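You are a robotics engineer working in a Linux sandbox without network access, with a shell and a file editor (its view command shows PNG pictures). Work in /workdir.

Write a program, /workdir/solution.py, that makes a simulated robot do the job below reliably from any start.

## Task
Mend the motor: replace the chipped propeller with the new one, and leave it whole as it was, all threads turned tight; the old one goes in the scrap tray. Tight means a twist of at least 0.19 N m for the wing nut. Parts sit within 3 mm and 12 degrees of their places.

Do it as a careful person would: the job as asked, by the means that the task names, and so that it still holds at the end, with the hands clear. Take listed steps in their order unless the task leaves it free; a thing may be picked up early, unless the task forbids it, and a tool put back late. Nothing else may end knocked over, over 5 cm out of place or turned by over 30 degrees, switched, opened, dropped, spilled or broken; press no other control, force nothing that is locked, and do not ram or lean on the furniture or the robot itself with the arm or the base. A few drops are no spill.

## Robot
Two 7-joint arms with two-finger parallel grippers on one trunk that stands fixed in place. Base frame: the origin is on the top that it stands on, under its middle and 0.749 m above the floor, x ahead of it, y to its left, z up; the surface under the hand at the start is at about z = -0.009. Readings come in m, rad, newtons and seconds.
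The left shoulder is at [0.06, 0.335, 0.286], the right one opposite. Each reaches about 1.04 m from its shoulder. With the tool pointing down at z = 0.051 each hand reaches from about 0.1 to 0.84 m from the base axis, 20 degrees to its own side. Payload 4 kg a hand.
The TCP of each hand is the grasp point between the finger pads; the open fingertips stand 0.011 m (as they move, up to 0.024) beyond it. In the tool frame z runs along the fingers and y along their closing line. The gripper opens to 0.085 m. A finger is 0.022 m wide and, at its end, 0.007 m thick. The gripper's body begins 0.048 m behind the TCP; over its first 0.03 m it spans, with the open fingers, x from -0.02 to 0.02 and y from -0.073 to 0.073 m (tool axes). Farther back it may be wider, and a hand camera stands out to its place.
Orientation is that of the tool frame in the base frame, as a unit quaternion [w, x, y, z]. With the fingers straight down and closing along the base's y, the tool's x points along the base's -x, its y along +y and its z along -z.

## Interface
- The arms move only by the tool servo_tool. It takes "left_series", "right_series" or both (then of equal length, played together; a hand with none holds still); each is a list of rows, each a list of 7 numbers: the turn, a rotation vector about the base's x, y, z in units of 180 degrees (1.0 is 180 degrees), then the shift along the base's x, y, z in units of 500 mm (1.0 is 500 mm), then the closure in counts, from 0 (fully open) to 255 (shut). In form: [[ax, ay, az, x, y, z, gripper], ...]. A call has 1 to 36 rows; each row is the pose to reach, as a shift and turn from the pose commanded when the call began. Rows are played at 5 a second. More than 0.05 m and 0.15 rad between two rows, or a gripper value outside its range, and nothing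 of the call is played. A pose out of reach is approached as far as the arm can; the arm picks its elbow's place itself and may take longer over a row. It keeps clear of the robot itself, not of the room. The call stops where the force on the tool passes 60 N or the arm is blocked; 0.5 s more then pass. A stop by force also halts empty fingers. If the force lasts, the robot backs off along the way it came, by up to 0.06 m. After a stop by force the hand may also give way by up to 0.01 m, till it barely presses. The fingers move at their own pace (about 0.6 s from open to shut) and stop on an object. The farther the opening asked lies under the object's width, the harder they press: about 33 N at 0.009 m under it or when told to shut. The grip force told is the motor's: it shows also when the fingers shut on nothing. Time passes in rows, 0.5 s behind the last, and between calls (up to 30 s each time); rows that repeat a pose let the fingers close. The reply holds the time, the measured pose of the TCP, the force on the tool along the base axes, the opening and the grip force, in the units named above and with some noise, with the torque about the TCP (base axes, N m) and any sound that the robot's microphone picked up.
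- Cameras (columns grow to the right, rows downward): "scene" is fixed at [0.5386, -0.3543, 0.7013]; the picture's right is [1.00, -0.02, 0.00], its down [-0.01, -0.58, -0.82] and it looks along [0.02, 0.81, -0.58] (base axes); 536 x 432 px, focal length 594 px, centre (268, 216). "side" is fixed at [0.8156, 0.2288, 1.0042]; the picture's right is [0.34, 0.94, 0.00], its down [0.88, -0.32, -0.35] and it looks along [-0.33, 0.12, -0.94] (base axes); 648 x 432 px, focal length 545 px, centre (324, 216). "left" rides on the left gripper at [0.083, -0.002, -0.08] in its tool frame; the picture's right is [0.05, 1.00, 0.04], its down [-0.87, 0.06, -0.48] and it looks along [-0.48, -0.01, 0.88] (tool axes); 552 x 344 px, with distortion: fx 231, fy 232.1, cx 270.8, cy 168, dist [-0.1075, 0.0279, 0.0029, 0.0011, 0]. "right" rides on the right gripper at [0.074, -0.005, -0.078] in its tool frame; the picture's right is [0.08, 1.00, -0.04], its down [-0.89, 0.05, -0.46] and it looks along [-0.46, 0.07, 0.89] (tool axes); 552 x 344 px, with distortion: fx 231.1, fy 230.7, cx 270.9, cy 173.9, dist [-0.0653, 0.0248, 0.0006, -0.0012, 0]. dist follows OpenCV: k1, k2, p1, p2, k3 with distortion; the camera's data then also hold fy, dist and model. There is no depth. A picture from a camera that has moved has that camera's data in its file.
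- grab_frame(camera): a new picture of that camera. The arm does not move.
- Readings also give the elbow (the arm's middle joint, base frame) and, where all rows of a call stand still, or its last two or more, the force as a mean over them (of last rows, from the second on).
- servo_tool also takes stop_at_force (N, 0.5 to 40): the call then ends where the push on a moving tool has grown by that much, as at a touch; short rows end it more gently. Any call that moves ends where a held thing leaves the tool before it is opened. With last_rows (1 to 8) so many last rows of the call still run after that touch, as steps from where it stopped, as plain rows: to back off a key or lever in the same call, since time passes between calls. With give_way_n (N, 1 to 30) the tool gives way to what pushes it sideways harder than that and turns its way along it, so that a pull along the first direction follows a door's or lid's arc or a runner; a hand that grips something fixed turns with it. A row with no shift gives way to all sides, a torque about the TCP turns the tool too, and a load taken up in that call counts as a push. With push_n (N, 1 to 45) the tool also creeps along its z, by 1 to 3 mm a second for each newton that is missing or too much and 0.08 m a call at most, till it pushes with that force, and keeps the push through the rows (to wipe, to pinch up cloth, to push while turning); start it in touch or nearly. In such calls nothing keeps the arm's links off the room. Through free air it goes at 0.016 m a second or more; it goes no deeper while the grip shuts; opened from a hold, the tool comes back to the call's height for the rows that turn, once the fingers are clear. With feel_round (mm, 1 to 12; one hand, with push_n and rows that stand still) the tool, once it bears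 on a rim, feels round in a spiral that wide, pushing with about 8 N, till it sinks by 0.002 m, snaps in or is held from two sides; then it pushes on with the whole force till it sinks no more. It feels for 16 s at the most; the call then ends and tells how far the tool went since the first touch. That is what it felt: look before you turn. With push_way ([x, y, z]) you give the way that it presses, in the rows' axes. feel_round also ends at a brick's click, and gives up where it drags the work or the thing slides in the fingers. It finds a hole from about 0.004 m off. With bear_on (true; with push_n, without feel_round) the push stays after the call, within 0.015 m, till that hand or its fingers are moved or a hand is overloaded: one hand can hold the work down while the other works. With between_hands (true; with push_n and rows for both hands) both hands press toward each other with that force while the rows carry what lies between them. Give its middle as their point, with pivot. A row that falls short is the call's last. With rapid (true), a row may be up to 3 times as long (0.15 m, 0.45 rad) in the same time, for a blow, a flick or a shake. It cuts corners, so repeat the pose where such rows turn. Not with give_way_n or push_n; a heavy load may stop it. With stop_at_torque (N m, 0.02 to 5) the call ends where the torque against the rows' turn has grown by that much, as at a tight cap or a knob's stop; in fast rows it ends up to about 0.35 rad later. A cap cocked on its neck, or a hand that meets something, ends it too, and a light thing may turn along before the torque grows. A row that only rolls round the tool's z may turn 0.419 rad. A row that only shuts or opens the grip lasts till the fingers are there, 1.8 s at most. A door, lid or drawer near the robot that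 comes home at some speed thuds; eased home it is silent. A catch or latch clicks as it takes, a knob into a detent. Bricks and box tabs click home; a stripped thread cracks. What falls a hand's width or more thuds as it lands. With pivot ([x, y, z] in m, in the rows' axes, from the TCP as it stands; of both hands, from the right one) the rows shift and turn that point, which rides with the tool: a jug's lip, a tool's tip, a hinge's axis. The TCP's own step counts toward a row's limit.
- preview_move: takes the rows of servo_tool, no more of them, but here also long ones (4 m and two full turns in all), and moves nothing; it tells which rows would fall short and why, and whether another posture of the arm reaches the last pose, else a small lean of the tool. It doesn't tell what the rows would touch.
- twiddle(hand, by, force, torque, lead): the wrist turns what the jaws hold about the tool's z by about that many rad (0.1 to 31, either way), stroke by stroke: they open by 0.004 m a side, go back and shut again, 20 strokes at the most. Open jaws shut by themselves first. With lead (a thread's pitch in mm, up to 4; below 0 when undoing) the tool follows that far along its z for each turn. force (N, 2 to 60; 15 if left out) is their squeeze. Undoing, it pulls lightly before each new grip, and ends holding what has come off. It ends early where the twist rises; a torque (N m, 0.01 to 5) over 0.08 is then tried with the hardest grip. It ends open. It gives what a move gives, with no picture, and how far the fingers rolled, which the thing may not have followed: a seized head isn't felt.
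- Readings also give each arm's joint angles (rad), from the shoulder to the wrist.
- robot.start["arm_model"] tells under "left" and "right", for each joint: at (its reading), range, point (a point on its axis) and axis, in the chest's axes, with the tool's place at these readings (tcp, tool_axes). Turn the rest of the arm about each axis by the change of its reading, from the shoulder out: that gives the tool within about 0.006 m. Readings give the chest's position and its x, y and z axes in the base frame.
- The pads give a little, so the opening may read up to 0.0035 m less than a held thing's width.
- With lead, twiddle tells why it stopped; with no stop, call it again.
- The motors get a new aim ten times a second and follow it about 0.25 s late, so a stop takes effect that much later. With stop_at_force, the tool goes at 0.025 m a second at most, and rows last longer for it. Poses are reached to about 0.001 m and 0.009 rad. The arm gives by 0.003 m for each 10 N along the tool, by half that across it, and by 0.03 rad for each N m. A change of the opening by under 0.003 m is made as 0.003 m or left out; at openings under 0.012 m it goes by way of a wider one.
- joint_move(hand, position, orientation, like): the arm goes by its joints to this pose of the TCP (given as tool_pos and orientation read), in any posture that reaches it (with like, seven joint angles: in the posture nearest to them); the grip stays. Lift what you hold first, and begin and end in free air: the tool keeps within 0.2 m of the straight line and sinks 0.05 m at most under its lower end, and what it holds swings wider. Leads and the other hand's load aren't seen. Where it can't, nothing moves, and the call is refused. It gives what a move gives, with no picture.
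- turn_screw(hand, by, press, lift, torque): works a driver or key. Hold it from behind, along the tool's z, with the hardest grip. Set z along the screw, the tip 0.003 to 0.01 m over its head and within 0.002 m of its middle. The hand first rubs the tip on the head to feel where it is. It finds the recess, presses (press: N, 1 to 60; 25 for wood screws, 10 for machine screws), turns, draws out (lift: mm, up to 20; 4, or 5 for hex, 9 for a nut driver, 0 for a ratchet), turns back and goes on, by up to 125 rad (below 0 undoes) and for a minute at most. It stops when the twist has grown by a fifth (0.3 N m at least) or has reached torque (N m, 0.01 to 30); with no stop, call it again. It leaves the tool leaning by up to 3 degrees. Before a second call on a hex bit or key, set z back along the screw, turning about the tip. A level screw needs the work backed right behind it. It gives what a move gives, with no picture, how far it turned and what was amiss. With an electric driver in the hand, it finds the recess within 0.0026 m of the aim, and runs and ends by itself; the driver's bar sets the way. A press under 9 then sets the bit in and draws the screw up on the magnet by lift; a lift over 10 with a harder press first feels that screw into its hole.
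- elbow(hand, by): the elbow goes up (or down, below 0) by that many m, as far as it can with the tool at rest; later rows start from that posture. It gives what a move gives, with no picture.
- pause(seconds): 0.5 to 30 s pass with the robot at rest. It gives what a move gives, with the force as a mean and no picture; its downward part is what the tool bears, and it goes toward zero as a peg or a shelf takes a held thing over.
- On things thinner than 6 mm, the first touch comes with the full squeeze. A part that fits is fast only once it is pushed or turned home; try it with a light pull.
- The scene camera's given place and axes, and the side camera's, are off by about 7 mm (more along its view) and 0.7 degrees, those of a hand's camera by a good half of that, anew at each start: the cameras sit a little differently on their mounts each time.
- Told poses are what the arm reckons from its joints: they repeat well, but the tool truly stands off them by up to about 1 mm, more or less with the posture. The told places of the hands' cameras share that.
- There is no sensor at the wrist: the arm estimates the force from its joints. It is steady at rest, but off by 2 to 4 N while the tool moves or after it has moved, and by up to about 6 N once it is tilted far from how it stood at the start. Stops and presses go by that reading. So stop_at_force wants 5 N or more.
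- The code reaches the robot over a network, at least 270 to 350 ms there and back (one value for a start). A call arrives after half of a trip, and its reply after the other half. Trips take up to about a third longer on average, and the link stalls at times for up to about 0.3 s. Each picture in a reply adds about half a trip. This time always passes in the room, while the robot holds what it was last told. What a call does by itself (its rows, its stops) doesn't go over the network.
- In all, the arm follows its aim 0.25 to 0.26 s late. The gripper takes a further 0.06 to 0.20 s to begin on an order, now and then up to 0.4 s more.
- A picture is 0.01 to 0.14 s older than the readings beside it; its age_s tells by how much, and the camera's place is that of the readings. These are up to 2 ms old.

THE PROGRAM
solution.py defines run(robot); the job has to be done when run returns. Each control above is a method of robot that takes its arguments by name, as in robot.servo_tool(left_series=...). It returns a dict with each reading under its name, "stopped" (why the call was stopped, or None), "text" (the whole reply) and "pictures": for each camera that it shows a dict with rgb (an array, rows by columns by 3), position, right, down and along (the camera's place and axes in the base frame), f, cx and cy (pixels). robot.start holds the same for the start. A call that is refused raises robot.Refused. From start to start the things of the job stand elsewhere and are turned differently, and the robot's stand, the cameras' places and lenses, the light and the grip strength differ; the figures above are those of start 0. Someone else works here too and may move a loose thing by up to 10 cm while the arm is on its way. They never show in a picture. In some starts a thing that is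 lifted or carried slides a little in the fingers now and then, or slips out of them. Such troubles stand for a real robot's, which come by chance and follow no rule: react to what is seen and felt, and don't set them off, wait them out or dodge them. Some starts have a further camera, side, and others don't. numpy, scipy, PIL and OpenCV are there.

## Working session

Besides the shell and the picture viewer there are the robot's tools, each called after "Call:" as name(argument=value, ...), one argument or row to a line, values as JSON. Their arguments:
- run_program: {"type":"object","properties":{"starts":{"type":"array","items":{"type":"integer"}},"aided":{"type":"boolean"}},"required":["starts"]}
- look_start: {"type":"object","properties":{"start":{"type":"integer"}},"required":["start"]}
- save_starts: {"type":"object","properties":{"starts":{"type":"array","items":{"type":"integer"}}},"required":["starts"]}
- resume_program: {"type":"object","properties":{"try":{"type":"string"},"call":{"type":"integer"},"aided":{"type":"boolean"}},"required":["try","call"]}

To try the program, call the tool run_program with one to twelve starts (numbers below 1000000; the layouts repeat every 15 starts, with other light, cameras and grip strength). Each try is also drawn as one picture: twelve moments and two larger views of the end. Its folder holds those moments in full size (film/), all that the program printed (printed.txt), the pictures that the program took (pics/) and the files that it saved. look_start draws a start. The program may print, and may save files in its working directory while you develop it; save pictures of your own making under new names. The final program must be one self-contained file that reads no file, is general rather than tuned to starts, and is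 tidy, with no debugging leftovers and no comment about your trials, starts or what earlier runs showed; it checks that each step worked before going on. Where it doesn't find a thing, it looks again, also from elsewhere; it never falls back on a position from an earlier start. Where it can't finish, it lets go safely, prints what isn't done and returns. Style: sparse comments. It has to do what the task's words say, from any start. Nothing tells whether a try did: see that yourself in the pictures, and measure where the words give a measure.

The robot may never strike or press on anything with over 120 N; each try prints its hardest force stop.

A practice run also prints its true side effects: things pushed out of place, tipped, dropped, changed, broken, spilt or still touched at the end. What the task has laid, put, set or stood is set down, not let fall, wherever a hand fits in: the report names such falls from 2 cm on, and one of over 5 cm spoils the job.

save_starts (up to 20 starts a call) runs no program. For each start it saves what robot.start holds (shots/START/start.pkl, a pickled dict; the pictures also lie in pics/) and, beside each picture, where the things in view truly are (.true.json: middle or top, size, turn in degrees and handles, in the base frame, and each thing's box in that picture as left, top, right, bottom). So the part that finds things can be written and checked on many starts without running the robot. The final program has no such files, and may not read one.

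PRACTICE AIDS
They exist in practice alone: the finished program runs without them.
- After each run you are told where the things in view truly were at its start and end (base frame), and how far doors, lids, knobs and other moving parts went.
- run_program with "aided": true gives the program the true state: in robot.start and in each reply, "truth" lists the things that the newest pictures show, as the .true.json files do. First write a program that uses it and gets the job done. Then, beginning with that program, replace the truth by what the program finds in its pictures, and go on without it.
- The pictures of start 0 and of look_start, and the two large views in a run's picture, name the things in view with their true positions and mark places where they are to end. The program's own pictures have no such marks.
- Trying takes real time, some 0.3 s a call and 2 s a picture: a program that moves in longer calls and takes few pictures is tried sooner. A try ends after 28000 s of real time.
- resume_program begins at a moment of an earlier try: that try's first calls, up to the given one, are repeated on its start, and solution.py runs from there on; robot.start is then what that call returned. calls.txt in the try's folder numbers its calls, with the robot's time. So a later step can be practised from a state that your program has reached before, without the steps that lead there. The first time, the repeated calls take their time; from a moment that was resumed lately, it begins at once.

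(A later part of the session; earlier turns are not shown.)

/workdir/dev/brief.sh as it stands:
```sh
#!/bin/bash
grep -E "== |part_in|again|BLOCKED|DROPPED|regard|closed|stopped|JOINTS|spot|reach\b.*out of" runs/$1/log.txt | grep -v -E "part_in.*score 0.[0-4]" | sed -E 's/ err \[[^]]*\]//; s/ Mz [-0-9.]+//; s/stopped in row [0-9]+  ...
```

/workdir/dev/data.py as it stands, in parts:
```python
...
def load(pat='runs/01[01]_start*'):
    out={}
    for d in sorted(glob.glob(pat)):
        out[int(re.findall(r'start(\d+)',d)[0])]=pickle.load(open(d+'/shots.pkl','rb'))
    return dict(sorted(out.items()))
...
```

Call:
run_program(
  starts=[533,534,535,536,537,538,539,540,541,542,543,544],
  aided=true,
)

```text
start 533: the program ran to its end; ended at 2096 s after 832 calls; force stops 0; side effects: none; picture: runs/109_start533/film.png
truly, at the start (base frame, m): new propeller middle [0.339, 0.211, 0.009], turned 15.0 degrees; zinc anode washer middle [0.498, 0.416, 0.1], turned 48.0 degrees; wing nut middle [0.498, 0.416, 0.118], turned -72.0 degrees; chipped propeller middle [0.498, 0.416, 0.079], turned 48.0 degrees; scrap tray top [0.606, 0.558, -0.005], turned 53.0 degrees; leaflet middle [0.209, 0.585, 0.124], turned 54.0 degrees; yellow plug middle [0.096, 0.184, -0.001], turned -5.0 degrees
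truly, at the end (base frame, m): new propeller middle [0.338, 0.21, 0.009], turned 18.0 degrees; zinc anode washer middle [0.592, 0.281, -0.004], turned 179.0 degrees; wing nut middle [0.569, 0.473, 0.002], turned 120.0 degrees; chipped propeller middle [0.498, 0.415, 0.079], turned 43.0 degrees; scrap tray top [0.635, 0.533, -0.005], turned 34.0 degrees; scrap tray middle [0.635, 0.533, 0.003], turned 34.0 degrees
OK OK END the wing nut is nowhere in sight

start 534: the program ran to its end; ended at 952 s after 434 calls; force stops 0; side effects: none; picture: runs/109_start534/film.png
truly, at the start (base frame, m): new propeller middle [0.247, 0.198, 0.012], turned 92.0 degrees; zinc anode washer middle [0.437, 0.33, 0.104], turned 47.0 degrees; wing nut middle [0.437, 0.33, 0.121], turned 86.0 degrees; chipped propeller middle [0.437, 0.33, 0.082], turned 47.0 degrees; scrap tray top [0.554, 0.49, -0.001], turned 31.0 degrees; leaflet middle [0.228, 0.601, 0.128], turned 30.0 degrees; scrap tray middle [0.554, 0.49, 0.006], turned 31.0 degrees
truly, at the end (base frame, m): new propeller middle [0.247, 0.198, 0.012], turned 94.0 degrees; zinc anode washer middle [0.527, 0.195, 0.0], turned -39.0 degrees; wing nut middle [0.437, 0.17, 0.006], turned 60.0 degrees; chipped propeller middle [0.437, 0.33, 0.082], turned 50.0 degrees; scrap tray top [0.554, 0.49, -0.001], turned 31.0 degrees
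OK OK OK OK OK

start 535: the program ran to its end; ended at 665 s after 303 calls; force stops 0; side effects: tp nut on the floor; picture: runs/109_start535/film.png
truly, at the start (base frame, m): new propeller middle [0.252, 0.343, 0.007], turned -7.0 degrees; zinc anode washer middle [0.484, 0.414, 0.099], turned 49.0 degrees; wing nut middle [0.484, 0.414, 0.114], turned 49.0 degrees; chipped propeller middle [0.484, 0.414, 0.077], turned 49.0 degrees; scrap tray top [0.604, 0.547, -0.006], turned 43.0 degrees; leaflet middle [0.36, 0.69, 0.123], turned 52.0 degrees
truly, at the end (base frame, m): new propeller middle [0.247, 0.342, 0.007], turned -8.0 degrees; zinc anode washer middle [0.574, 0.277, -0.005], turned 96.0 degrees; wing nut middle [1.038, 0.239, -0.739], turned -67.0 degrees; chipped propeller middle [0.484, 0.414, 0.077], turned 51.0 degrees; scrap tray top [0.604, 0.547, -0.006], turned 43.0 degrees; leaflet middle [0.36, 0.69, 0.123], turned 52.0 degrees
OK OK END the wing nut is nowhere in sight

start 536: the program ran to its end; ended at 1219 s after 555 calls; force stops 0; side effects: none; picture: runs/109_start536/film.png
truly, at the start (base frame, m): new propeller middle [0.158, -0.123, 0.015], turned 176.0 degrees; zinc anode washer middle [0.23, -0.372, 0.107], turned -84.0 degrees; wing nut middle [0.23, -0.372, 0.122], turned -84.0 degrees; chipped propeller middle [0.23, -0.372, 0.085], turned -84.0 degrees; scrap tray top [0.275, -0.565, 0.002], turned -93.0 degrees; leaflet middle [0.516, -0.246, 0.131], turned -80.0 degrees; yellow plug middle [0.367, 0.099, 0.006], turned -104.0 degrees; scrap tray middle [0.275, -0.565, 0.009], turned -93.0 degrees
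truly, at the end (base frame, m): new propeller middle [0.158, -0.123, 0.015], turned 176.0 degrees; zinc anode washer middle [0.304, -0.057, 0.003], turned 86.0 degrees; wing nut middle [0.326, -0.237, 0.009], turned 0.0 degrees; chipped propeller middle [0.23, -0.372, 0.085], turned -87.0 degrees; scrap tray top [0.275, -0.569, 0.002], turned -91.0 degrees; leaflet middle [0.516, -0.246, 0.131], turned -80.0 degrees; scrap tray middle [0.275, -0.569, 0.009], turned -91.0 degrees; yellow plug middle [0.367, 0.099, 0.006], turned -104.0 degrees
OK OK OK OK OK

start 537: the program ran to its end; ended at 1067 s after 474 calls; force stops 1, the hardest at 63 N; side effects: none; picture: runs/109_start537/film.png
truly, at the start (base frame, m): new propeller middle [0.289, 0.248, 0.011], turned -62.0 degrees; zinc anode washer middle [0.429, 0.416, 0.103], turned 51.0 degrees; wing nut middle [0.429, 0.416, 0.12], turned -42.0 degrees; chipped propeller middle [0.429, 0.416, 0.081], turned 51.0 degrees; scrap tray top [0.548, 0.584, -0.003], turned 38.0 degrees; leaflet middle [0.175, 0.644, 0.127], turned 49.0 degrees; scrap tray middle [0.548, 0.584, 0.005], turned 38.0 degrees
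truly, at the end (base frame, m): new propeller middle [0.3, 0.256, 0.011], turned -65.0 degrees; zinc anode washer middle [0.534, 0.292, -0.001], turned -140.0 degrees; wing nut middle [0.449, 0.256, 0.005], turned 90.0 degrees; chipped propeller middle [0.43, 0.417, 0.081], turned 52.0 degrees; scrap tray top [0.548, 0.584, -0.003], turned 38.0 degrees
OK OK OK OK OK

start 538: the program ran to its end; ended at 917 s after 438 calls; force stops 0; side effects: none; picture: runs/109_start538/film.png
truly, at the start (base frame, m): new propeller middle [0.35, 0.271, 0.008], turned -32.0 degrees; zinc anode washer middle [0.512, 0.374, 0.1], turned 45.0 degrees; wing nut middle [0.512, 0.374, 0.115], turned 45.0 degrees; chipped propeller middle [0.512, 0.374, 0.078], turned 45.0 degrees; scrap tray top [0.64, 0.497, -0.005], turned 52.0 degrees; leaflet middle [0.309, 0.563, 0.124], turned 50.0 degrees
truly, at the end (base frame, m): new propeller middle [0.35, 0.271, 0.008], turned -32.0 degrees; zinc anode washer middle [0.603, 0.24, -0.004], turned -105.0 degrees; wing nut middle [0.513, 0.215, 0.002], turned -90.0 degrees; chipped propeller middle [0.512, 0.374, 0.078], turned 44.0 degrees; scrap tray top [0.639, 0.496, -0.005], turned 52.0 degrees; scrap tray middle [0.639, 0.496, 0.002], turned 52.0 degrees
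OK OK OK OK OK

start 539: the program ran to its end; ended at 1756 s after 770 calls; force stops 0; side effects: none; picture: runs/109_start539/film.png
truly, at the start (base frame, m): new propeller middle [0.305, 0.239, 0.01], turned 150.0 degrees; zinc anode washer middle [0.523, 0.398, 0.101], turned 44.0 degrees; wing nut middle [0.523, 0.398, 0.117], turned 44.0 degrees; chipped propeller middle [0.523, 0.398, 0.08], turned 44.0 degrees; scrap tray top [0.664, 0.549, -0.004], turned 52.0 degrees; leaflet middle [0.288, 0.587, 0.125], turned 35.0 degrees
truly, at the end (base frame, m): 
OK OK OK OK END the arm cannot reach

start 540: the program ran to its end; ended at 1191 s after 544 calls; force stops 0; side effects: none; picture: runs/109_start540/film.png
truly, at the start (base frame, m): new propeller middle [0.381, 0.322, 0.008], turned -70.0 degrees; zinc anode washer middle [0.505, 0.412, 0.099], turned 46.0 degrees; wing nut middle [0.505, 0.412, 0.114], turned 46.0 degrees; chipped propeller middle [0.505, 0.412, 0.078], turned 46.0 degrees; scrap tray top [0.649, 0.559, -0.006], turned 54.0 degrees; leaflet middle [0.399, 0.677, 0.123], turned 47.0 degrees
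truly, at the end (base frame, m): new propeller middle [0.356, 0.331, 0.008], turned -82.0 degrees; zinc anode washer middle [0.61, 0.288, -0.005], turned -108.0 degrees; wing nut middle [0.525, 0.251, 0.001], turned -90.0 degrees; chipped propeller middle [0.504, 0.411, 0.078], turned 45.0 degrees; scrap tray top [0.651, 0.562, -0.006], turned 53.0 degrees
OK OK OK OK OK

start 541: the program ran to its end; ended at 1076 s after 488 calls; force stops 0; side effects: tp anode on the floor; picture: runs/109_start541/film.png
truly, at the start (base frame, m): new propeller middle [0.288, 0.158, 0.009], turned -179.0 degrees; zinc anode washer middle [0.444, 0.307, 0.1], turned 44.0 degrees; wing nut middle [0.444, 0.307, 0.117], turned -48.0 degrees; chipped propeller middle [0.444, 0.307, 0.079], turned 44.0 degrees; scrap tray top [0.601, 0.43, -0.005], turned 26.0 degrees; leaflet middle [0.257, 0.589, 0.124], turned 49.0 degrees
truly, at the end (base frame, m): new propeller middle [0.288, 0.158, 0.009], turned -179.0 degrees; zinc anode washer middle [0.581, 0.699, -0.744], turned -131.0 degrees; wing nut middle [0.455, 0.146, 0.002], turned 60.0 degrees; chipped propeller middle [0.444, 0.307, 0.079], turned 45.0 degrees; scrap tray top [0.6, 0.426, -0.005], turned 27.0 degrees
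OK OK OK END the washer is nowhere in sight

start 542: the program ran to its end; ended at 488 s after 210 calls; force stops 0; side effects: tp nut on the floor; picture: runs/109_start542/film.png
truly, at the start (base frame, m): new propeller middle [0.257, 0.358, 0.008], turned 137.0 degrees; zinc anode washer middle [0.467, 0.462, 0.1], turned 50.0 degrees; wing nut middle [0.467, 0.462, 0.118], turned -19.0 degrees; chipped propeller middle [0.467, 0.462, 0.078], turned 50.0 degrees; scrap tray top [0.575, 0.6, -0.005], turned 31.0 degrees; scrap tray middle [0.575, 0.6, 0.002], turned 31.0 degrees; leaflet middle [0.225, 0.701, 0.124], turned 56.0 degrees
truly, at the end (base frame, m): new propeller middle [0.257, 0.358, 0.008], turned 137.0 degrees; zinc anode washer middle [0.467, 0.462, 0.1], turned 50.0 degrees; wing nut middle [0.096, -0.096, -0.738], turned -123.0 degrees; chipped propeller middle [0.467, 0.462, 0.078], turned 50.0 degrees; scrap tray top [0.575, 0.6, -0.005], turned 31.0 degrees; yellow plug middle [-0.014, 0.207, -0.001], turned 2.0 degrees
END the wing nut is nowhere in sight

start 543: the program ran to its end; ended at 636 s after 266 calls; force stops 0; side effects: none; picture: runs/109_start543/film.png
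truly, at the start (base frame, m): new propeller middle [0.281, 0.29, 0.011], turned -41.0 degrees; zinc anode washer middle [0.5, 0.37, 0.103], turned 44.0 degrees; wing nut middle [0.5, 0.37, 0.118], turned 44.0 degrees; chipped propeller middle [0.5, 0.37, 0.081], turned 44.0 degrees; scrap tray top [0.621, 0.512, -0.002], turned 33.0 degrees; leaflet middle [0.36, 0.656, 0.127], turned 31.0 degrees; scrap tray middle [0.621, 0.512, 0.005], turned 33.0 degrees
truly, at the end (base frame, m): new propeller middle [0.281, 0.29, 0.011], turned -41.0 degrees; zinc anode washer middle [0.5, 0.37, 0.103], turned 44.0 degrees; wing nut middle [0.576, 0.403, 0.005], turned -44.0 degrees; chipped propeller middle [0.5, 0.37, 0.081], turned 44.0 degrees; scrap tray top [0.587, 0.496, -0.002], turned 56.0 degrees; leaflet middle [0.36, 0.656, 0.127], turned 31.0 degrees; scrap tray middle [0.587, 0.496, 0.005], turned 56.0 degrees
END the wing nut is nowhere in sight

start 544: the program ran to its end; ended at 1734 s after 771 calls; force stops 0; side effects: none; picture: runs/109_start544/film.png
truly, at the start (base frame, m): new propeller middle [0.478, 0.155, 0.01], turned -42.0 degrees; zinc anode washer middle [0.531, 0.378, 0.101], turned 43.0 degrees; wing nut middle [0.531, 0.378, 0.117], turned -139.0 degrees; chipped propeller middle [0.531, 0.378, 0.08], turned 43.0 degrees; scrap tray top [0.667, 0.496, -0.004], turned 50.0 degrees; leaflet middle [0.368, 0.677, 0.126], turned 45.0 degrees; yellow plug middle [0.111, 0.157, 0.001], turned 62.0 degrees
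truly, at the end (base frame, m): 
OK OK OK OK OK
```

```bash
cd /workdir && dev/brief.sh 109_start543 | awk '/DROPPED/{f=1} f' | head -40; echo; grep -n -B6 -A3 "60 N\|force on the tool passed\|overload" runs/109_start537/log.txt | cut -c1-240 | head -30; echo; dev/brief.sh 109_start539 | tail -8; tail -9 runs/109_start539/log.txt | cut -c1-330 | head -3
```

```text
   DROPPED p [0.542  0.3407 0.177 ] yaw -178.9 lean [0. 0.] F [-1.6 -0.7 -1.5] open 0.0  
part_in #28 [0.6045 0.3868 0.0054] yaw 116.8 tilt 143.2 score 0.78 ERR [ 0.5 -0.2  0.4] yaw -0.2 tilt 143
== take wing nut
again #29 [0.6041 0.3865 0.0054] yaw 117.2 tilt 143.1 score 0.75 ERR [ 0.1 -0.5  0.4] yaw 0.2 tilt 143
again #30 [0.6043 0.387  0.0053] yaw 116.9 tilt 144.0 score 0.71 ERR [ 0.3 -0.   0.3] yaw -0.1 tilt 143
   reach p [0.6154 0.3899 0.0371] yaw -164.6 lean [-3.  10.9] F [-0.1  0.   1.9] open 0.0572 STOP force on the tool changed by as much 
   BLOCKED at 20.7
part_in #33 [0.6043 0.3871 0.0053] yaw 116.6 tilt 143.6 score 0.79 ERR [0.3 0.1 0.3] yaw -0.4 tilt 143
again #34 [0.6041 0.3867 0.0053] yaw 116.8 tilt 144.4 score 0.83 ERR [ 0.1 -0.3  0.3] yaw -0.2 tilt 143
again #35 [0.604  0.3868 0.0053] yaw 117.2 tilt 143.8 score 0.82 ERR [-0.  -0.2  0.3] yaw 0.2 tilt 143
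   reach p [0.6095 0.3832 0.038 ] yaw 150.2 lean [0.1 0.1] F [-0.4  1.8  0.1] open 0.0471 STOP force on the tool changed by as much as 
   BLOCKED at 21.4
part_in #38 [0.6042 0.387  0.0053] yaw 117.1 tilt 143.8 score 0.78 ERR [0.2 0.  0.3] yaw 0.1 tilt 143
   go p [0.604  0.3863 0.0436] yaw 150.1 lean [0. 0.] F [-1.5  1.3  1.6] open 0.0 STOP force on the tool changed by as much as was aske
part_in #41 [0.6095 0.3941 0.0062] yaw 124.3 tilt 90.0 score 0.67 ERR [0.5 0.1 1.2] yaw 0.3 tilt 90
again #42 [0.6093 0.3944 0.0062] yaw 124.2 tilt 90.0 score 0.69 ERR [0.3 0.4 1.2] yaw 0.2 tilt 90
again #43 [0.6092 0.3939 0.0062] yaw 123.8 tilt 90.0 score 0.76 ERR [ 0.2 -0.1  1.2] yaw -0.2 tilt 90
again #44 [0.6094 0.3938 0.0063] yaw 123.5 tilt 90.0 score 0.76 ERR [ 0.4 -0.2  1.3] yaw -0.5 tilt 90
   BLOCKED at 3.4
part_in #47 [0.6089 0.3941 0.0062] yaw 123.9 tilt 90.0 score 0.67 ERR [0.9 0.1 1.2] yaw 0.9 tilt 90
again #48 [0.6088 0.3938 0.0062] yaw 123.9 tilt 90.0 score 0.64 ERR [ 0.8 -0.2  1.2] yaw 0.9 tilt 90
again #49 [0.6089 0.3938 0.0062] yaw 124.3 tilt 90.0 score 0.46 ERR [ 0.9 -0.2  1.2] yaw 1.3 tilt 90
again #50 [0.6094 0.3938 0.0062] yaw 123.7 tilt 90.0 score 0.37 ERR [ 1.4 -0.2  1.2] yaw 0.7 tilt 90
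   closed p [0.6183 0.3905 0.0229] yaw 163.2 lean [ 0.3 -0.4] F [-0.8  0.9 11.9] open 0.012  
   BLOCKED at -10.0
part_in #53 [0.5767 0.4024 0.0062] yaw 136.9 tilt 90.0 score 0.50 ERR [ 0.7 -0.6  1.2] yaw 0.9 tilt 90
part_in #56 [0.5757 0.4023 0.0062] yaw 134.3 tilt 90.0 score 0.57 ERR [-0.3 -0.7  1.2] yaw -1.7 tilt 90
again #57 [0.5753 0.4012 0.0062] yaw 135.6 tilt 90.0 score 0.45 ERR [-0.7 -1.8  1.2] yaw -0.4 tilt 90
again #58 [0.5776 0.4034 0.0063] yaw 135.8 tilt 90.0 score 0.46 ERR [1.6 0.4 1.3] yaw -0.2 tilt 90
   reach p [0.5906 0.4112 0.0352] yaw -148.3 lean [-12.   19.6] F [0.8 0.6 1.8] open 0.0583 STOP force on the tool changed by as much a
   BLOCKED at 18.0
part_in #64 [0.5762 0.402  0.0062] yaw 135.4 tilt 90.0 score 0.50 ERR [ 0.2 -1.   1.2] yaw -0.6 tilt 90

364-regard wing nut #105 [0.4498 0.2573 0.0436] yaw 136.4 tilt 25.9 score 0.76 ERR [-0.2  0.3 -0.4] yaw -2.6 tilt 26
365-   shift [0.4 0.  0.1] turn [15.7 -0.3 -5.9] 
366-   go t=960.4 p [0.4399 0.2519 0.0503] err [0. 0. 0.] yaw -151.3 roll 0.70 lean [ 27.3 -51.3] F [ 2.7 -1.4 -0.1] Mz 0.24 open 0.043  ['left hand out of reach, approached as far as the arm can: row 2 (row 2: joint 4 at its end (1 is at t
367-   go t=968.0 p [0.4396 0.251  0.02  ] err [0. 0. 0.] yaw -158.4 roll 0.58 lean [ 19.6 -54.6] F [ 3.  -0.5 -0.3] Mz 0.24 open 0.043  ['left hand out of reach, approached as far as the arm can: row 14 (row 14: joint 4, 6 at its end (1 is
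368-   go t=970.7 p [0.4412 0.2495 0.0258] err [0. 0. 0.] yaw -158.4 roll 0.59 lean [ 19.6 -54.6] F [ 2.6 -0.7 -0.4] Mz 0.33 open 0.0595  ['left hand out of reach, approached as far as the arm can: row 2 (row 2: joint 4, 6 at its end (1 is 
369-   go t=972.0 p [0.4421 0.2488 0.0328] err [0. 0. 0.] yaw -158.1 roll 0.59 lean [ 20.4 -54.7] F [ 2.5 -0.5 -0.2] Mz 0.2 open 0.0595  ['left hand out of reach, approached as far as the arm can: row 2 (row 2: joint 4, 6 at its end (1 is a
370:   JOINTS [ 0.183  1.054 -0.752  2.375 -1.129 -1.356 -0.007] t=977.3 p [0.4677 0.2117 0.0211] err [0. 0. 0.] yaw -146.9 roll 0.86 lean [ 14.3 -39.5] F [ 2.7 -2.1  0.9] Mz 0.26 open 0.057 stopped (left hand): the force on the tool passed
371-   go t=984.6 p [0.4446 0.2527 0.1754] err [-0.2 -1.3 -1.2] yaw -149.5 roll 0.72 lean [-0.6 -0.3] F [-0.3  0.6 -0.2] Mz 0.02 open 0.0675  ['stops so far: 1, the hardest at 63 N']
372-again wing nut #106 [0.445  0.2466 0.0051] yaw 120.1 tilt 0.0 score 0.10 ERR [16.  14.6  0.1] yaw -0.9 tilt 0
373-   go t=987.2 p [0.4438 0.2534 0.2698] err [-0.3 -0.3 -0.6] yaw -149.0 roll 0.72 lean [-0.7 -0.5] F [ 0.7 -0.2 -0.6] Mz 0.12 open 0.0675  ['stops so far: 1, the hardest at 63 N']

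   DROPPED p [0.4787 0.3842 0.1752] yaw -172.8 lean [-0.2 -0.1] F [ 0.6  0.  -1.2] open 0.0  
part_in #190 [0.4346 0.2963 0.0045] yaw 59.7 tilt 90.0 score 0.74 
== take wing nut
again #191 [0.4336 0.2966 0.0045] yaw 60.9 tilt 90.0 score 0.80 
again #192 [0.4338 0.2965 0.0045] yaw 60.9 tilt 90.0 score 0.74 
again #193 [0.434  0.2968 0.0045] yaw 59.9 tilt 90.0 score 0.83 
again #194 [0.4338 0.297  0.0045] yaw 59.9 tilt 90.0 score 0.70 
   closed p [0.4275 0.3008 0.0192] yaw 149.8 lean [-13.7 -23.5] F [-0.8  4.  -0.1] open 0.043  
   go t=1730.5 p [0.4763 0.259  0.1757] err [0. 0. 0.] yaw 88.6 roll -1.43 lean [ 17.8 -20. ] F [ 2.5  3.7 -0.7] Mz -0.03 open 0.043  ['left hand out of reach, approached as far as the arm can: row 2 (row 2: joint 6, 7 at its end (1 is at the shoulder); short by 0.009 m and 0.105 rad)']
   go t=1731.5 p [0.4762 0.2581 0.1761] err [0. 0. 0.] yaw 88.6 roll -1.42 lean [ 17.9 -19.5] F [1.8 4.  1.2] Mz -0.06 open 0.043  ['left hand out of reach, approached as far as the arm can: row 1 (row 1: joint 6, 7 at its end (1 is at the shoulder); short by 0.006 m and 0.035 rad)']
   go t=1733.0 p [0.4762 0.258  0.1745] err [ 0.  -0.1 -1.2] yaw 88.4 roll -1.42 lean [ 17.9 -19.5] F [1.2 3.  2.6] Mz -0.15 open 0.043  
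```

```bash
cd /workdir && sed -n 345,370p runs/109_start537/log.txt | sed -E 's/ err \[[^]]*\]//; s/ Mz [-0-9.]+//; s/left hand out of reach, approached as far as the arm can/OOR/' | cut -c1-260; echo;  tail -30 runs/109_start539/log.txt | grep -v again | sed -E 's/ err \[[^]]*\]//; s/ Mz [-0-9.]+//; s/left hand out of reach, approached as far as the arm can/OOR/' | cut -c1-250; python3 - <<'EOF'
import pickle,numpy as np
s=pickle.load(open('/workdir/shots/0/start.pkl','rb')); m=s['arm_model']['left']
for k in m: print(k,np.round(m[k],3).tolist())
EOF
```

```text
   DROPPED t=902.9 p [0.4522 0.3757 0.1767] yaw -173.5 roll -0.00 lean [-0.   0.1] F [0.1 0.4 0.8] open 0.0  
STATE drop904 t=904.5 [-0.049  0.358  0.093  1.878 -0.042  0.909  0.049]
part_in wing nut #100 [0.5269 0.3176 0.0098] yaw 142.6 tilt 28.1 score 0.39 ERR [-0.1 -0.4  5.8] yaw -25.4 tilt 90
part_in wing nut #100 [0.5291 0.3163 0.0054] yaw 170.9 tilt 90.0 score 0.60 ERR [ 2.1 -1.7  1.4] yaw 2.9 tilt 90
== take wing nut
   go t=932.1 p [0.531  0.3289 0.1772] yaw -98.9 roll 1.41 lean [-5.9  1. ] F [-0.6  0.8 -0.6] open 0.0679  
again wing nut #101 [0.5278 0.3169 0.0054] yaw 164.3 tilt 90.0 score 0.47 ERR [ 0.8 -1.1  1.4] yaw -3.7 tilt 90
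   reach t=937.9 p [0.5294 0.3235 0.073 ] yaw -105.7 roll 1.31 lean [-5.8  1.6] F [0.3 0.9 0.1] open 0.0679  
again wing nut #102 [0.5276 0.3185 0.0054] yaw 166.4 tilt 90.0 score 0.66 ERR [0.6 0.5 1.4] yaw -1.6 tilt 90
   reach t=941.7 p [0.5278 0.3194 0.018 ] yaw -103.7 roll 1.36 lean [-5.9  1.5] F [-0.3  0.1 -1.2] open 0.0679  
again wing nut #103 [0.5273 0.3186 0.0054] yaw 167.9 tilt 90.0 score 0.71 ERR [0.3 0.6 1.4] yaw -0.1 tilt 90
   eased t=943.9 p [0.5279 0.3194 0.0182] yaw -103.8 roll 1.36 lean [-5.9  1.5] F [-0.5  0.  -1.2] open 0.0441  
   closed t=945.6 p [0.5281 0.3194 0.0185] yaw -103.7 roll 1.36 lean [-5.9  1.5] F [-0.4  0.1 -1. ] open 0.043  
   go t=947.0 p [0.5287 0.3202 0.0309] yaw -103.7 roll 1.35 lean [-5.9  1.5] F [ 0.3 -0.8 -2.3] open 0.043  
   go t=949.1 p [0.5311 0.3304 0.1257] yaw -103.8 roll 1.33 lean [-5.9  1.5] F [ 0.2  0.8 -1.8] open 0.043  
   go t=951.0 p [0.531  0.3298 0.1767] yaw -103.8 roll 1.33 lean [-5.9  1.5] F [ 0.   0.6 -2.2] open 0.043  
   go t=955.3 p [0.4403 0.2511 0.1773] yaw -150.3 roll 0.73 lean [ 29.  -50.5] F [ 1.5 -1.4 -1.1] open 0.043  
spot [ 0.45   0.257 -0.005] clear 0.07158910531638177 valid 0.4793388429752066 0.0
   go t=958.4 p [0.44   0.2517 0.0501] yaw -150.2 roll 0.73 lean [ 29.1 -50.3] F [ 2.3 -2.1 -0.3] open 0.043  
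regard wing nut #105 [0.4498 0.2573 0.0436] yaw 136.4 tilt 25.9 score 0.76 ERR [-0.2  0.3 -0.4] yaw -2.6 tilt 26
   shift [0.4 0.  0.1] turn [15.7 -0.3 -5.9] 
   go t=960.4 p [0.4399 0.2519 0.0503] yaw -151.3 roll 0.70 lean [ 27.3 -51.3] F [ 2.7 -1.4 -0.1] open 0.043  ['OOR: row 2 (row 2: joint 4 at its end (1 is at the shoulder); short by 0.002 m and 0.087 rad)']
   go t=968.0 p [0.4396 0.251  0.02  ] yaw -158.4 roll 0.58 lean [ 19.6 -54.6] F [ 3.  -0.5 -0.3] open 0.043  ['OOR: row 14 (row 14: joint 4, 6 at its end (1 is at the shoulder); short by 0.003 m and 0.017 rad)']
   go t=970.7 p [0.4412 0.2495 0.0258] yaw -158.4 roll 0.59 lean [ 19.6 -54.6] F [ 2.6 -0.7 -0.4] open 0.0595  ['OOR: row 2 (row 2: joint 4, 6 at its end (1 is at the shoulder); short by 0.016 m and 0.0 rad)']
   go t=972.0 p [0.4421 0.2488 0.0328] yaw -158.1 roll 0.59 lean [ 20.4 -54.7] F [ 2.5 -0.5 -0.2] open 0.0595  ['OOR: row 2 (row 2: joint 4, 6 at its end (1 is at the shoulder); short by 0.015 m and 0.0 rad)']
   JOINTS [ 0.183  1.054 -0.752  2.375 -1.129 -1.356 -0.007] t=977.3 p [0.4677 0.2117 0.0211] yaw -146.9 roll 0.86 lean [ 14.3 -39.5] F [ 2.7 -2.1  0.9] open 0.057 stopped (left hand): the force on the tool passed its limit at 63 N (the readings are from after

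STATE drop1662 t=1662.4 [-0.099  0.412  0.047  1.796 -0.028  0.934  0.033]
part_in wing nut #190 [0.166  0.4656 0.0213] yaw 18.9 tilt 18.3 score 0.45 
part_in wing nut #190 [0.4346 0.2963 0.0045] yaw 59.7 tilt 90.0 score 0.74 
== take wing nut
   go t=1698.8 p [0.385  0.3256 0.1751] yaw 149.8 roll -0.51 lean [-13.6 -23.2] F [1.7 1.2 2.4] open 0.0563  
   reach t=1704.4 p [0.3834 0.3247 0.1173] yaw 150.9 roll -0.49 lean [-13.1 -23.5] F [2. 2. 0.] open 0.0563  
   reach t=1708.8 p [0.4055 0.3124 0.0681] yaw 151.0 roll -0.46 lean [-13.2 -23.3] F [3.8 3.  2.4] open 0.0563  
   reach t=1712.8 p [0.4275 0.3006 0.0187] yaw 149.8 roll -0.45 lean [-13.9 -23.4] F [-0.6  3.8  0. ] open 0.0563  
   eased t=1715.1 p [0.4275 0.3007 0.0189] yaw 149.8 roll -0.45 lean [-13.7 -23.5] F [-0.5  3.8 -0.1] open 0.0441  
   closed t=1716.3 p [0.4275 0.3008 0.0192] yaw 149.8 roll -0.45 lean [-13.7 -23.5] F [-0.8  4.  -0.1] open 0.043  
   go t=1717.8 p [0.4223 0.3041 0.0296] yaw 149.8 roll -0.45 lean [-13.7 -23.5] F [ 1.9  4.  -2.1] open 0.043  
   go t=1719.9 p [0.3843 0.3264 0.1145] yaw 149.8 roll -0.51 lean [-13.6 -23.4] F [ 2.1  0.4 -0.6] open 0.043  
   go t=1721.8 p [0.3838 0.326  0.1761] yaw 149.8 roll -0.51 lean [-13.6 -23.4] F [ 0.7  0.9 -1.2] open 0.043  
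   go t=1725.9 p [0.4764 0.26   0.1761] yaw 88.5 roll -1.43 lean [ 18.2 -20. ] F [2.1 5.  0.6] open 0.043  ['OOR: row 13 (row 13: joint 6, 7 at its end (1 is at the shoulder); short by 0.004 m and 0.035 rad)']
   go t=1727.0 p [0.4764 0.2601 0.176 ] yaw 88.7 roll -1.43 lean [ 17.8 -20. ] F [ 2.3  3.  -0.4] open 0.043  ['OOR: row 1 (row 1: joint 6, 7 at its end (1 is at the shoulder); short by 0.006 m and 0.035 rad)']
   go t=1728.2 p [0.4763 0.259  0.1757] yaw 88.6 roll -1.43 lean [ 17.8 -20.1] F [ 2.5  3.8 -0.8] open 0.043  ['OOR: row 2 (row 2: joint 6, 7 at its end (1 is at the shoulder); short by 0.009 m and 0.105 rad)']
   go t=1729.3 p [0.4763 0.259  0.1757] yaw 88.6 roll -1.43 lean [ 17.8 -20. ] F [ 2.5  3.7 -0.8] open 0.043  ['OOR: row 1 (row 1: joint 6, 7 at its end (1 is at the shoulder); short by 0.006 m and 0.035 rad)']
   go t=1730.5 p [0.4763 0.259  0.1757] yaw 88.6 roll -1.43 lean [ 17.8 -20. ] F [ 2.5  3.7 -0.7] open 0.043  ['OOR: row 2 (row 2: joint 6, 7 at its end (1 is at the shoulder); short by 0.009 m and 0.105 rad)']
   go t=1731.5 p [0.4762 0.2581 0.1761] yaw 88.6 roll -1.42 lean [ 17.9 -19.5] F [1.8 4.  1.2] open 0.043  ['OOR: row 1 (row 1: joint 6, 7 at its end (1 is at the shoulder); short by 0.006 m and 0.035 rad)']
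   go t=1733.0 p [0.4762 0.258  0.1745] yaw 88.4 roll -1.42 lean [ 17.9 -19.5] F [1.2 3.  2.6] open 0.043  
   go t=1734.3 p [0.4762 0.2581 0.1746] yaw 88.4 roll -1.43 lean [ 17.9 -19.5] F [1.2 3.1 2.6] open 0.043  ['OOR: row 2 (row 2: joint 6, 7 at its end (1 is at the shoulder); short by 0.009 m and 0.105 rad)']
   go t=1735.4 p [0.4762 0.2581 0.1746] yaw 88.4 roll -1.43 lean [ 17.9 -19.5] F [1.2 3.  2.6] open 0.043  ['OOR: row 1 (row 1: joint 6, 7 at its end (1 is at the shoulder); short by 0.006 m and 0.035 rad)']
   go t=1736.6 p [0.4762 0.2581 0.1746] yaw 88.4 roll -1.43 lean [ 17.9 -19.5] F [1.2 3.  2.6] open 0.043  ['OOR: row 2 (row 2: joint 6, 7 at its end (1 is at the shoulder); short by 0.009 m and 0.105 rad)']
   go t=1737.7 p [0.4759 0.2574 0.1759] yaw 88.8 roll -1.42 lean [ 17.5 -18.9] F [ 2.3  1.8 -1.2] open 0.043  ['OOR: row 1 (row 1: joint 6, 7 at its end (1 is at the shoulder); short by 0.006 m and 0.035 rad)']
   go t=1739.0 p [0.4759 0.2557 0.1746] yaw 88.2 roll -1.43 lean [ 18.4 -19.5] F [ 2.   2.4 -0.3] open 0.043  ['OOR: row 2 (row 2: joint 6, 7 at its end (1 is at the shoulder); short by 0.009 m and 0.087 rad)']
   go t=1740.1 p [0.4747 0.2549 0.1742] yaw 88.8 roll -1.41 lean [ 18.2 -19.2] F [ 2.   2.5 -1.2] open 0.043  ['OOR: row 1 (row 1: joint 6, 7 at its end (1 is at the shoulder); short by 0.006 m and 0.035 rad)']
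at [-0.037, 0.104, 0.556, 1.619, -0.057, 1.433, -2.543]
range [[-3.054, 3.054], [-2.199, 2.199], [-3.054, 3.054], [0.035, 2.531], [-3.054, 3.054], [-2.042, 2.042], [-3.054, 3.054]]
point [[0.06, 0.33, -0.128], [0.06, 0.335, 0.0], [0.081, 0.343, 0.209], [0.107, 0.338, 0.418], [0.281, 0.449, 0.389], [0.368, 0.508, 0.375], [0.368, 0.508, 0.208]]
axis [[0.0, 0.0, -1.0], [-0.037, 0.999, 0.0], [0.104, 0.004, 0.995], [-0.556, 0.83, 0.055], [0.819, 0.558, -0.136], [-0.563, 0.826, -0.001], [0.002, -0.001, -1.0]]Traceback (most recent call last):
  File "<stdin>", line 3, in <module>
    return _wrapfunc(a, 'round', decimals=decimals, out=out)
    return _wrapit(obj, method, *args, **kwds)
    result = getattr(arr, method)(*args, **kwds)
numpy._core._exceptions._UFuncOutputCastingError: Cannot cast ufunc 'multiply' output from dtype('float64') to dtype('bool') with casting rule 'same_kind'
```

```bash
cd /workdir && ls && cat build.sh && wc -l dev/p*.py
```

```text
__pycache__
build.sh
dev
drops.py
ev.sh
f5.sh
leaf.py
lg.sh
lg2.sh
lg3.sh
lg4.sh
mont.py
nat.py
pics
runs
sc.py
shots
side.py
solution.py
start0
summ.py
tw.py
v
#!/bin/bash
cd /workdir
if [ "$1" = final ]; then cat dev/p0_head.py dev/p1a_view.py dev/p1b_find.py dev/p2_arm.py dev/p3_job.py | grep -v '#D$' > solution.py
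else cat dev/p0_head.py dev/p1a_view.py dev/p1b_find.py dev/p2_arm.py dev/dbg.py dev/p3_job.py $1 > solution.py; fi
python3 -m py_compile solution.py && wc -l solution.py
   76 dev/p0_head.py
  189 dev/p1a_view.py
  251 dev/p1b_find.py
  144 dev/p2_arm.py
  906 dev/p3_job.py
 1566 total
```

```bash
cd /workdir && cat dev/p0_head.py dev/p2_arm.py
```

```text
"""Replace the chipped propeller: nut and washer off, propellers changed, washer and nut back on."""
from collections import namedtuple
from contextlib import suppress

import cv2
import numpy as np
from scipy import ndimage
from scipy.optimize import least_squares
from scipy.spatial.transform import Rotation

PI = np.pi
UP = np.array([0.0, 0.0, 1.0])
DOWN = np.diag([-1.0, 1.0, -1.0])


class Failed(Exception):
    """A step that cannot be finished."""


class Lost(Failed):
    """A part is not in the fingers, or not where it was taken to be."""

    def __str__(self):
        return "a part has got away"


def turn(vector):
    return Rotation.from_rotvec(vector).as_matrix()


def turn_vector(matrix):
    return Rotation.from_matrix(matrix).as_rotvec()


def rz(angle):
    return turn([0, 0, angle])


def wrap(angle, period=2 * PI):
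    return (angle + period / 2) % period - period / 2


def at(xy, z):
    return np.array([xy[0], xy[1], z], float)


def heading(angle):
    return np.array([np.cos(angle), np.sin(angle), 0.0])


def bearing(vector):
    return np.arctan2(vector[1], vector[0])


def span(a, b):
    return np.hypot(a[0] - b[0], a[1] - b[1])


def swing(a, b):
    """The shortest turn that takes the unit vector a to b."""
    axis = np.cross(a, b)
    size = np.linalg.norm(axis)
    return turn(axis / max(size, 1e-12) * np.arctan2(size, np.dot(a, b)))


def split(R):
    """A tool orientation as a yaw and the lean that follows it."""
    lean = swing(-UP, R[:, 2])
    return bearing((lean.T @ R @ DOWN)[:, 0]), turn_vector(lean)


def tool(yaw, lean=0.0):
    """Fingers down, leaning about their closing line; the wrist moves toward heading(yaw)."""
    return rz(yaw) @ turn([0, lean, 0]) @ DOWN


class Arm:
    """One arm, moved in absolute poses."""

    def __init__(self, robot, side):
        self.robot, self.side, self.reply = robot, side, robot.start
        model = robot.start["arm_model"][side]
        joints = np.array(model["point"])
        self.shoulder = at(joints[0], joints[1][2]) + robot.start["chest position"]
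        self.links = upper, fore = np.linalg.norm(joints[[3, 5]] - joints[[1, 3]], axis=1)
        self.hand = np.linalg.norm(model["tcp"] - joints[5])
        self.nearest = np.sqrt(upper ** 2 + fore ** 2 + 2 * upper * fore * np.cos(model["range"][3][1]))
        self.most_bend = model["range"][5][1]
        self.sense = np.sign(model["axis"][0][2])
        self.aim = self.p, self.R
        self.width = self.opening

    def read(self, name):
        return np.array(self.reply[f"{self.side}_{name}"], float)

    @property
    def p(self):
        return self.read("tool_pos")

    @property
    def R(self):
        return Rotation.from_quat(np.roll(self.read("orientation"), -1)).as_matrix()

    @property
    def opening(self):
        return float(self.read("opening"))

    @property
    def tips(self):
        """The height of the fingertips' lowest corner."""
        return self.p[2] + tip_length(self.opening) * self.R[2, 2] - tip_droop(self.R, self.opening)

    def room(self, p, R):
        """How far a pose lies inside the arm's reach, with the elbow up."""
        upper, fore = self.links
        wrist = p - self.hand * R[:, 2] - self.shoulder
        stretch = np.linalg.norm(wrist)
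        sag = np.arccos(np.clip((fore ** 2 + stretch ** 2 - upper ** 2) / (2 * fore * stretch), -1, 1))
        slope = np.arcsin(wrist[2] / stretch) - sag
        bend = np.arccos(np.clip(R[:, 2] @ at(np.cos(slope) * heading(bearing(wrist)), np.sin(slope)), -1, 1))
        return min(stretch - self.nearest, upper + fore - 0.01 - stretch, 0.1 * (self.most_bend - bend))

    def slant(self, p):
        """The least tipping of an upright hand that brings p within reach."""
        axis = np.cross(UP, heading(bearing(p - self.shoulder)))
        tips = [turn(angle * axis) for angle in np.arange(0, 0.12, 0.005)]
        return next((tip for tip in tips if self.room(p, tip @ DOWN) > 0.004), tips[0])

    def mid_yaw(self, p):
        """The yaw at which the last joint is in the middle of its range."""
        return bearing(p - self.shoulder) + PI

    def roll(self, p, yaw):
        return wrap(yaw - self.mid_yaw(p))

    def roll_now(self):
        last_joint = self.read("joint angles")[6] * self.sense
        return last_joint + wrap(self.roll(self.aim[0], split(self.aim[1])[0]) - last_joint)

    def play(self, poses, **options):
        """Play (position, orientation[, opening]) rows; returns why they were stopped."""
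        for first in range(0, len(poses), 36):
            rows, (p0, R0) = [], self.aim
            for p, R, *width in poses[first:first + 36]:
                self.width = width[0] if width else self.width
                closure = np.clip(round(255 * (1 - self.width / 0.085)), 0, 255)
                rows.append([float(v) for v in (*turn_vector(R @ R0.T) / PI, *(p - p0) / 0.5, closure)])
            self.reply = self.robot.servo_tool(**{f"{self.side}_series": rows}, **options)
            stopped = self.reply["stopped"] or "out of reach" * ("out of reach" in self.reply["text"])
            if "row's line" in stopped:
                way = (p - p0) / np.linalg.norm(p - p0)
                self.aim = p0 + way * np.dot(self.p - p0, way), R if np.allclose(R, R0, atol=0.005) else self.R
            elif stopped or "push_n" in options:
                self.aim = self.p, self.R
            else:
                self.aim = p, R
            if stopped:
                return stopped
        return None

    def move(self, p, R=None, width=None, speed=0.2, rest=1, **options):
        """Go straight to a pose, rolling the way that the last joint allows."""
        p0, R0 = self.aim
        R = R0 if R is None else R
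        (yaw0, lean0), (yaw1, lean1) = split(R0), split(R)
        roll = self.roll_now() - wrap(self.mid_yaw(p) - self.mid_yaw(p0))
        yaw = wrap(yaw1 - yaw0)
        if abs(roll + yaw) > PI + 0.2:
            yaw = wrap(roll + yaw) - roll
        angle = abs(yaw) + np.linalg.norm(lean1 - lean0)
        count = int(np.ceil(max(np.linalg.norm(p - p0) / (0.2 * speed), angle / 0.14, 1)))
        parts = list(np.arange(1, count + 1) / count)
        if speed > 0.05:
            parts = [0.3 / count] + parts[:-1] + [1 - 0.3 / count, 1.0]
        self.width = self.width if width is None else width
        return self.play([(p0 + s * (p - p0), turn(lean0 + s * (lean1 - lean0)) @ tool(yaw0 + s * yaw))
                          for s in parts + [1.0] * rest], **options)

    def spin(self, p, R):
        """Roll briskly about the tool's own axis into a pose close by."""
        roll = self.roll_now()
        angle = self.roll(p, split(R)[0]) - roll
        count = int(np.ceil(abs(angle) / 0.38))
        self.play([(p, R @ rz(angle * left)) for left in np.linspace(1, 0, count + 1)] + [(p, R)])

    def settle(self, p, R, within=0.0005):
        """Go to a pose close by, and take up what the commanded pose has drifted."""
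        for _ in range(3):
            if np.linalg.norm(p - self.p) < within and np.linalg.norm(turn_vector(R @ self.R.T)) < 0.04:
                break
            self.aim = 0.2 * self.aim[0] + 0.8 * self.p, self.aim[1]
            self.move(p, R, speed=0.025)

    def hang_over(self, place):
        """Go high over a place by the joints, so that the elbow ends straight up."""
        p, roll = at(place, 0.42), np.clip(self.roll_now(), -2.1, 2.1)
        R = tool(self.mid_yaw(p) + roll)
        like = np.array([self.sense * bearing(p - self.shoulder), 0.2, 0, 1.4, 0, 1.5, self.sense * roll])
        self.move(at(self.p, max(self.p[2], p[2])))
        with suppress(self.robot.Refused):
            self.reply = self.robot.joint_move(hand=self.side, position=p.tolist(), like=like.tolist(),
                                               orientation=np.roll(Rotation.from_matrix(R).as_quat(), 1).tolist())
            self.aim = (self.p, self.R) if self.reply["stopped"] else (p, R)
            show(self, 'JOINTS %s' % self.read('joint angles'))  #D
        self.move(p, R)

    def step_aside(self):
        self.hang_over(self.shoulder + [0.3, 0, 0])

    def unwind(self):
        """Bring the joints back to their usual posture if the hand leans far, or wrist or elbow have strayed."""
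        outward = heading(bearing(self.p - self.shoulder))
        aside = np.cross(outward, self.read("elbow") - self.shoulder)[2]
        if self.R[2, 2] > -0.85 or self.read("joint angles")[5] < 0 or abs(aside) > 0.22:
            self.hang_over(self.shoulder + 0.4 * outward)

    def jaws(self, width):
        self.play([(*self.aim, width)])
```

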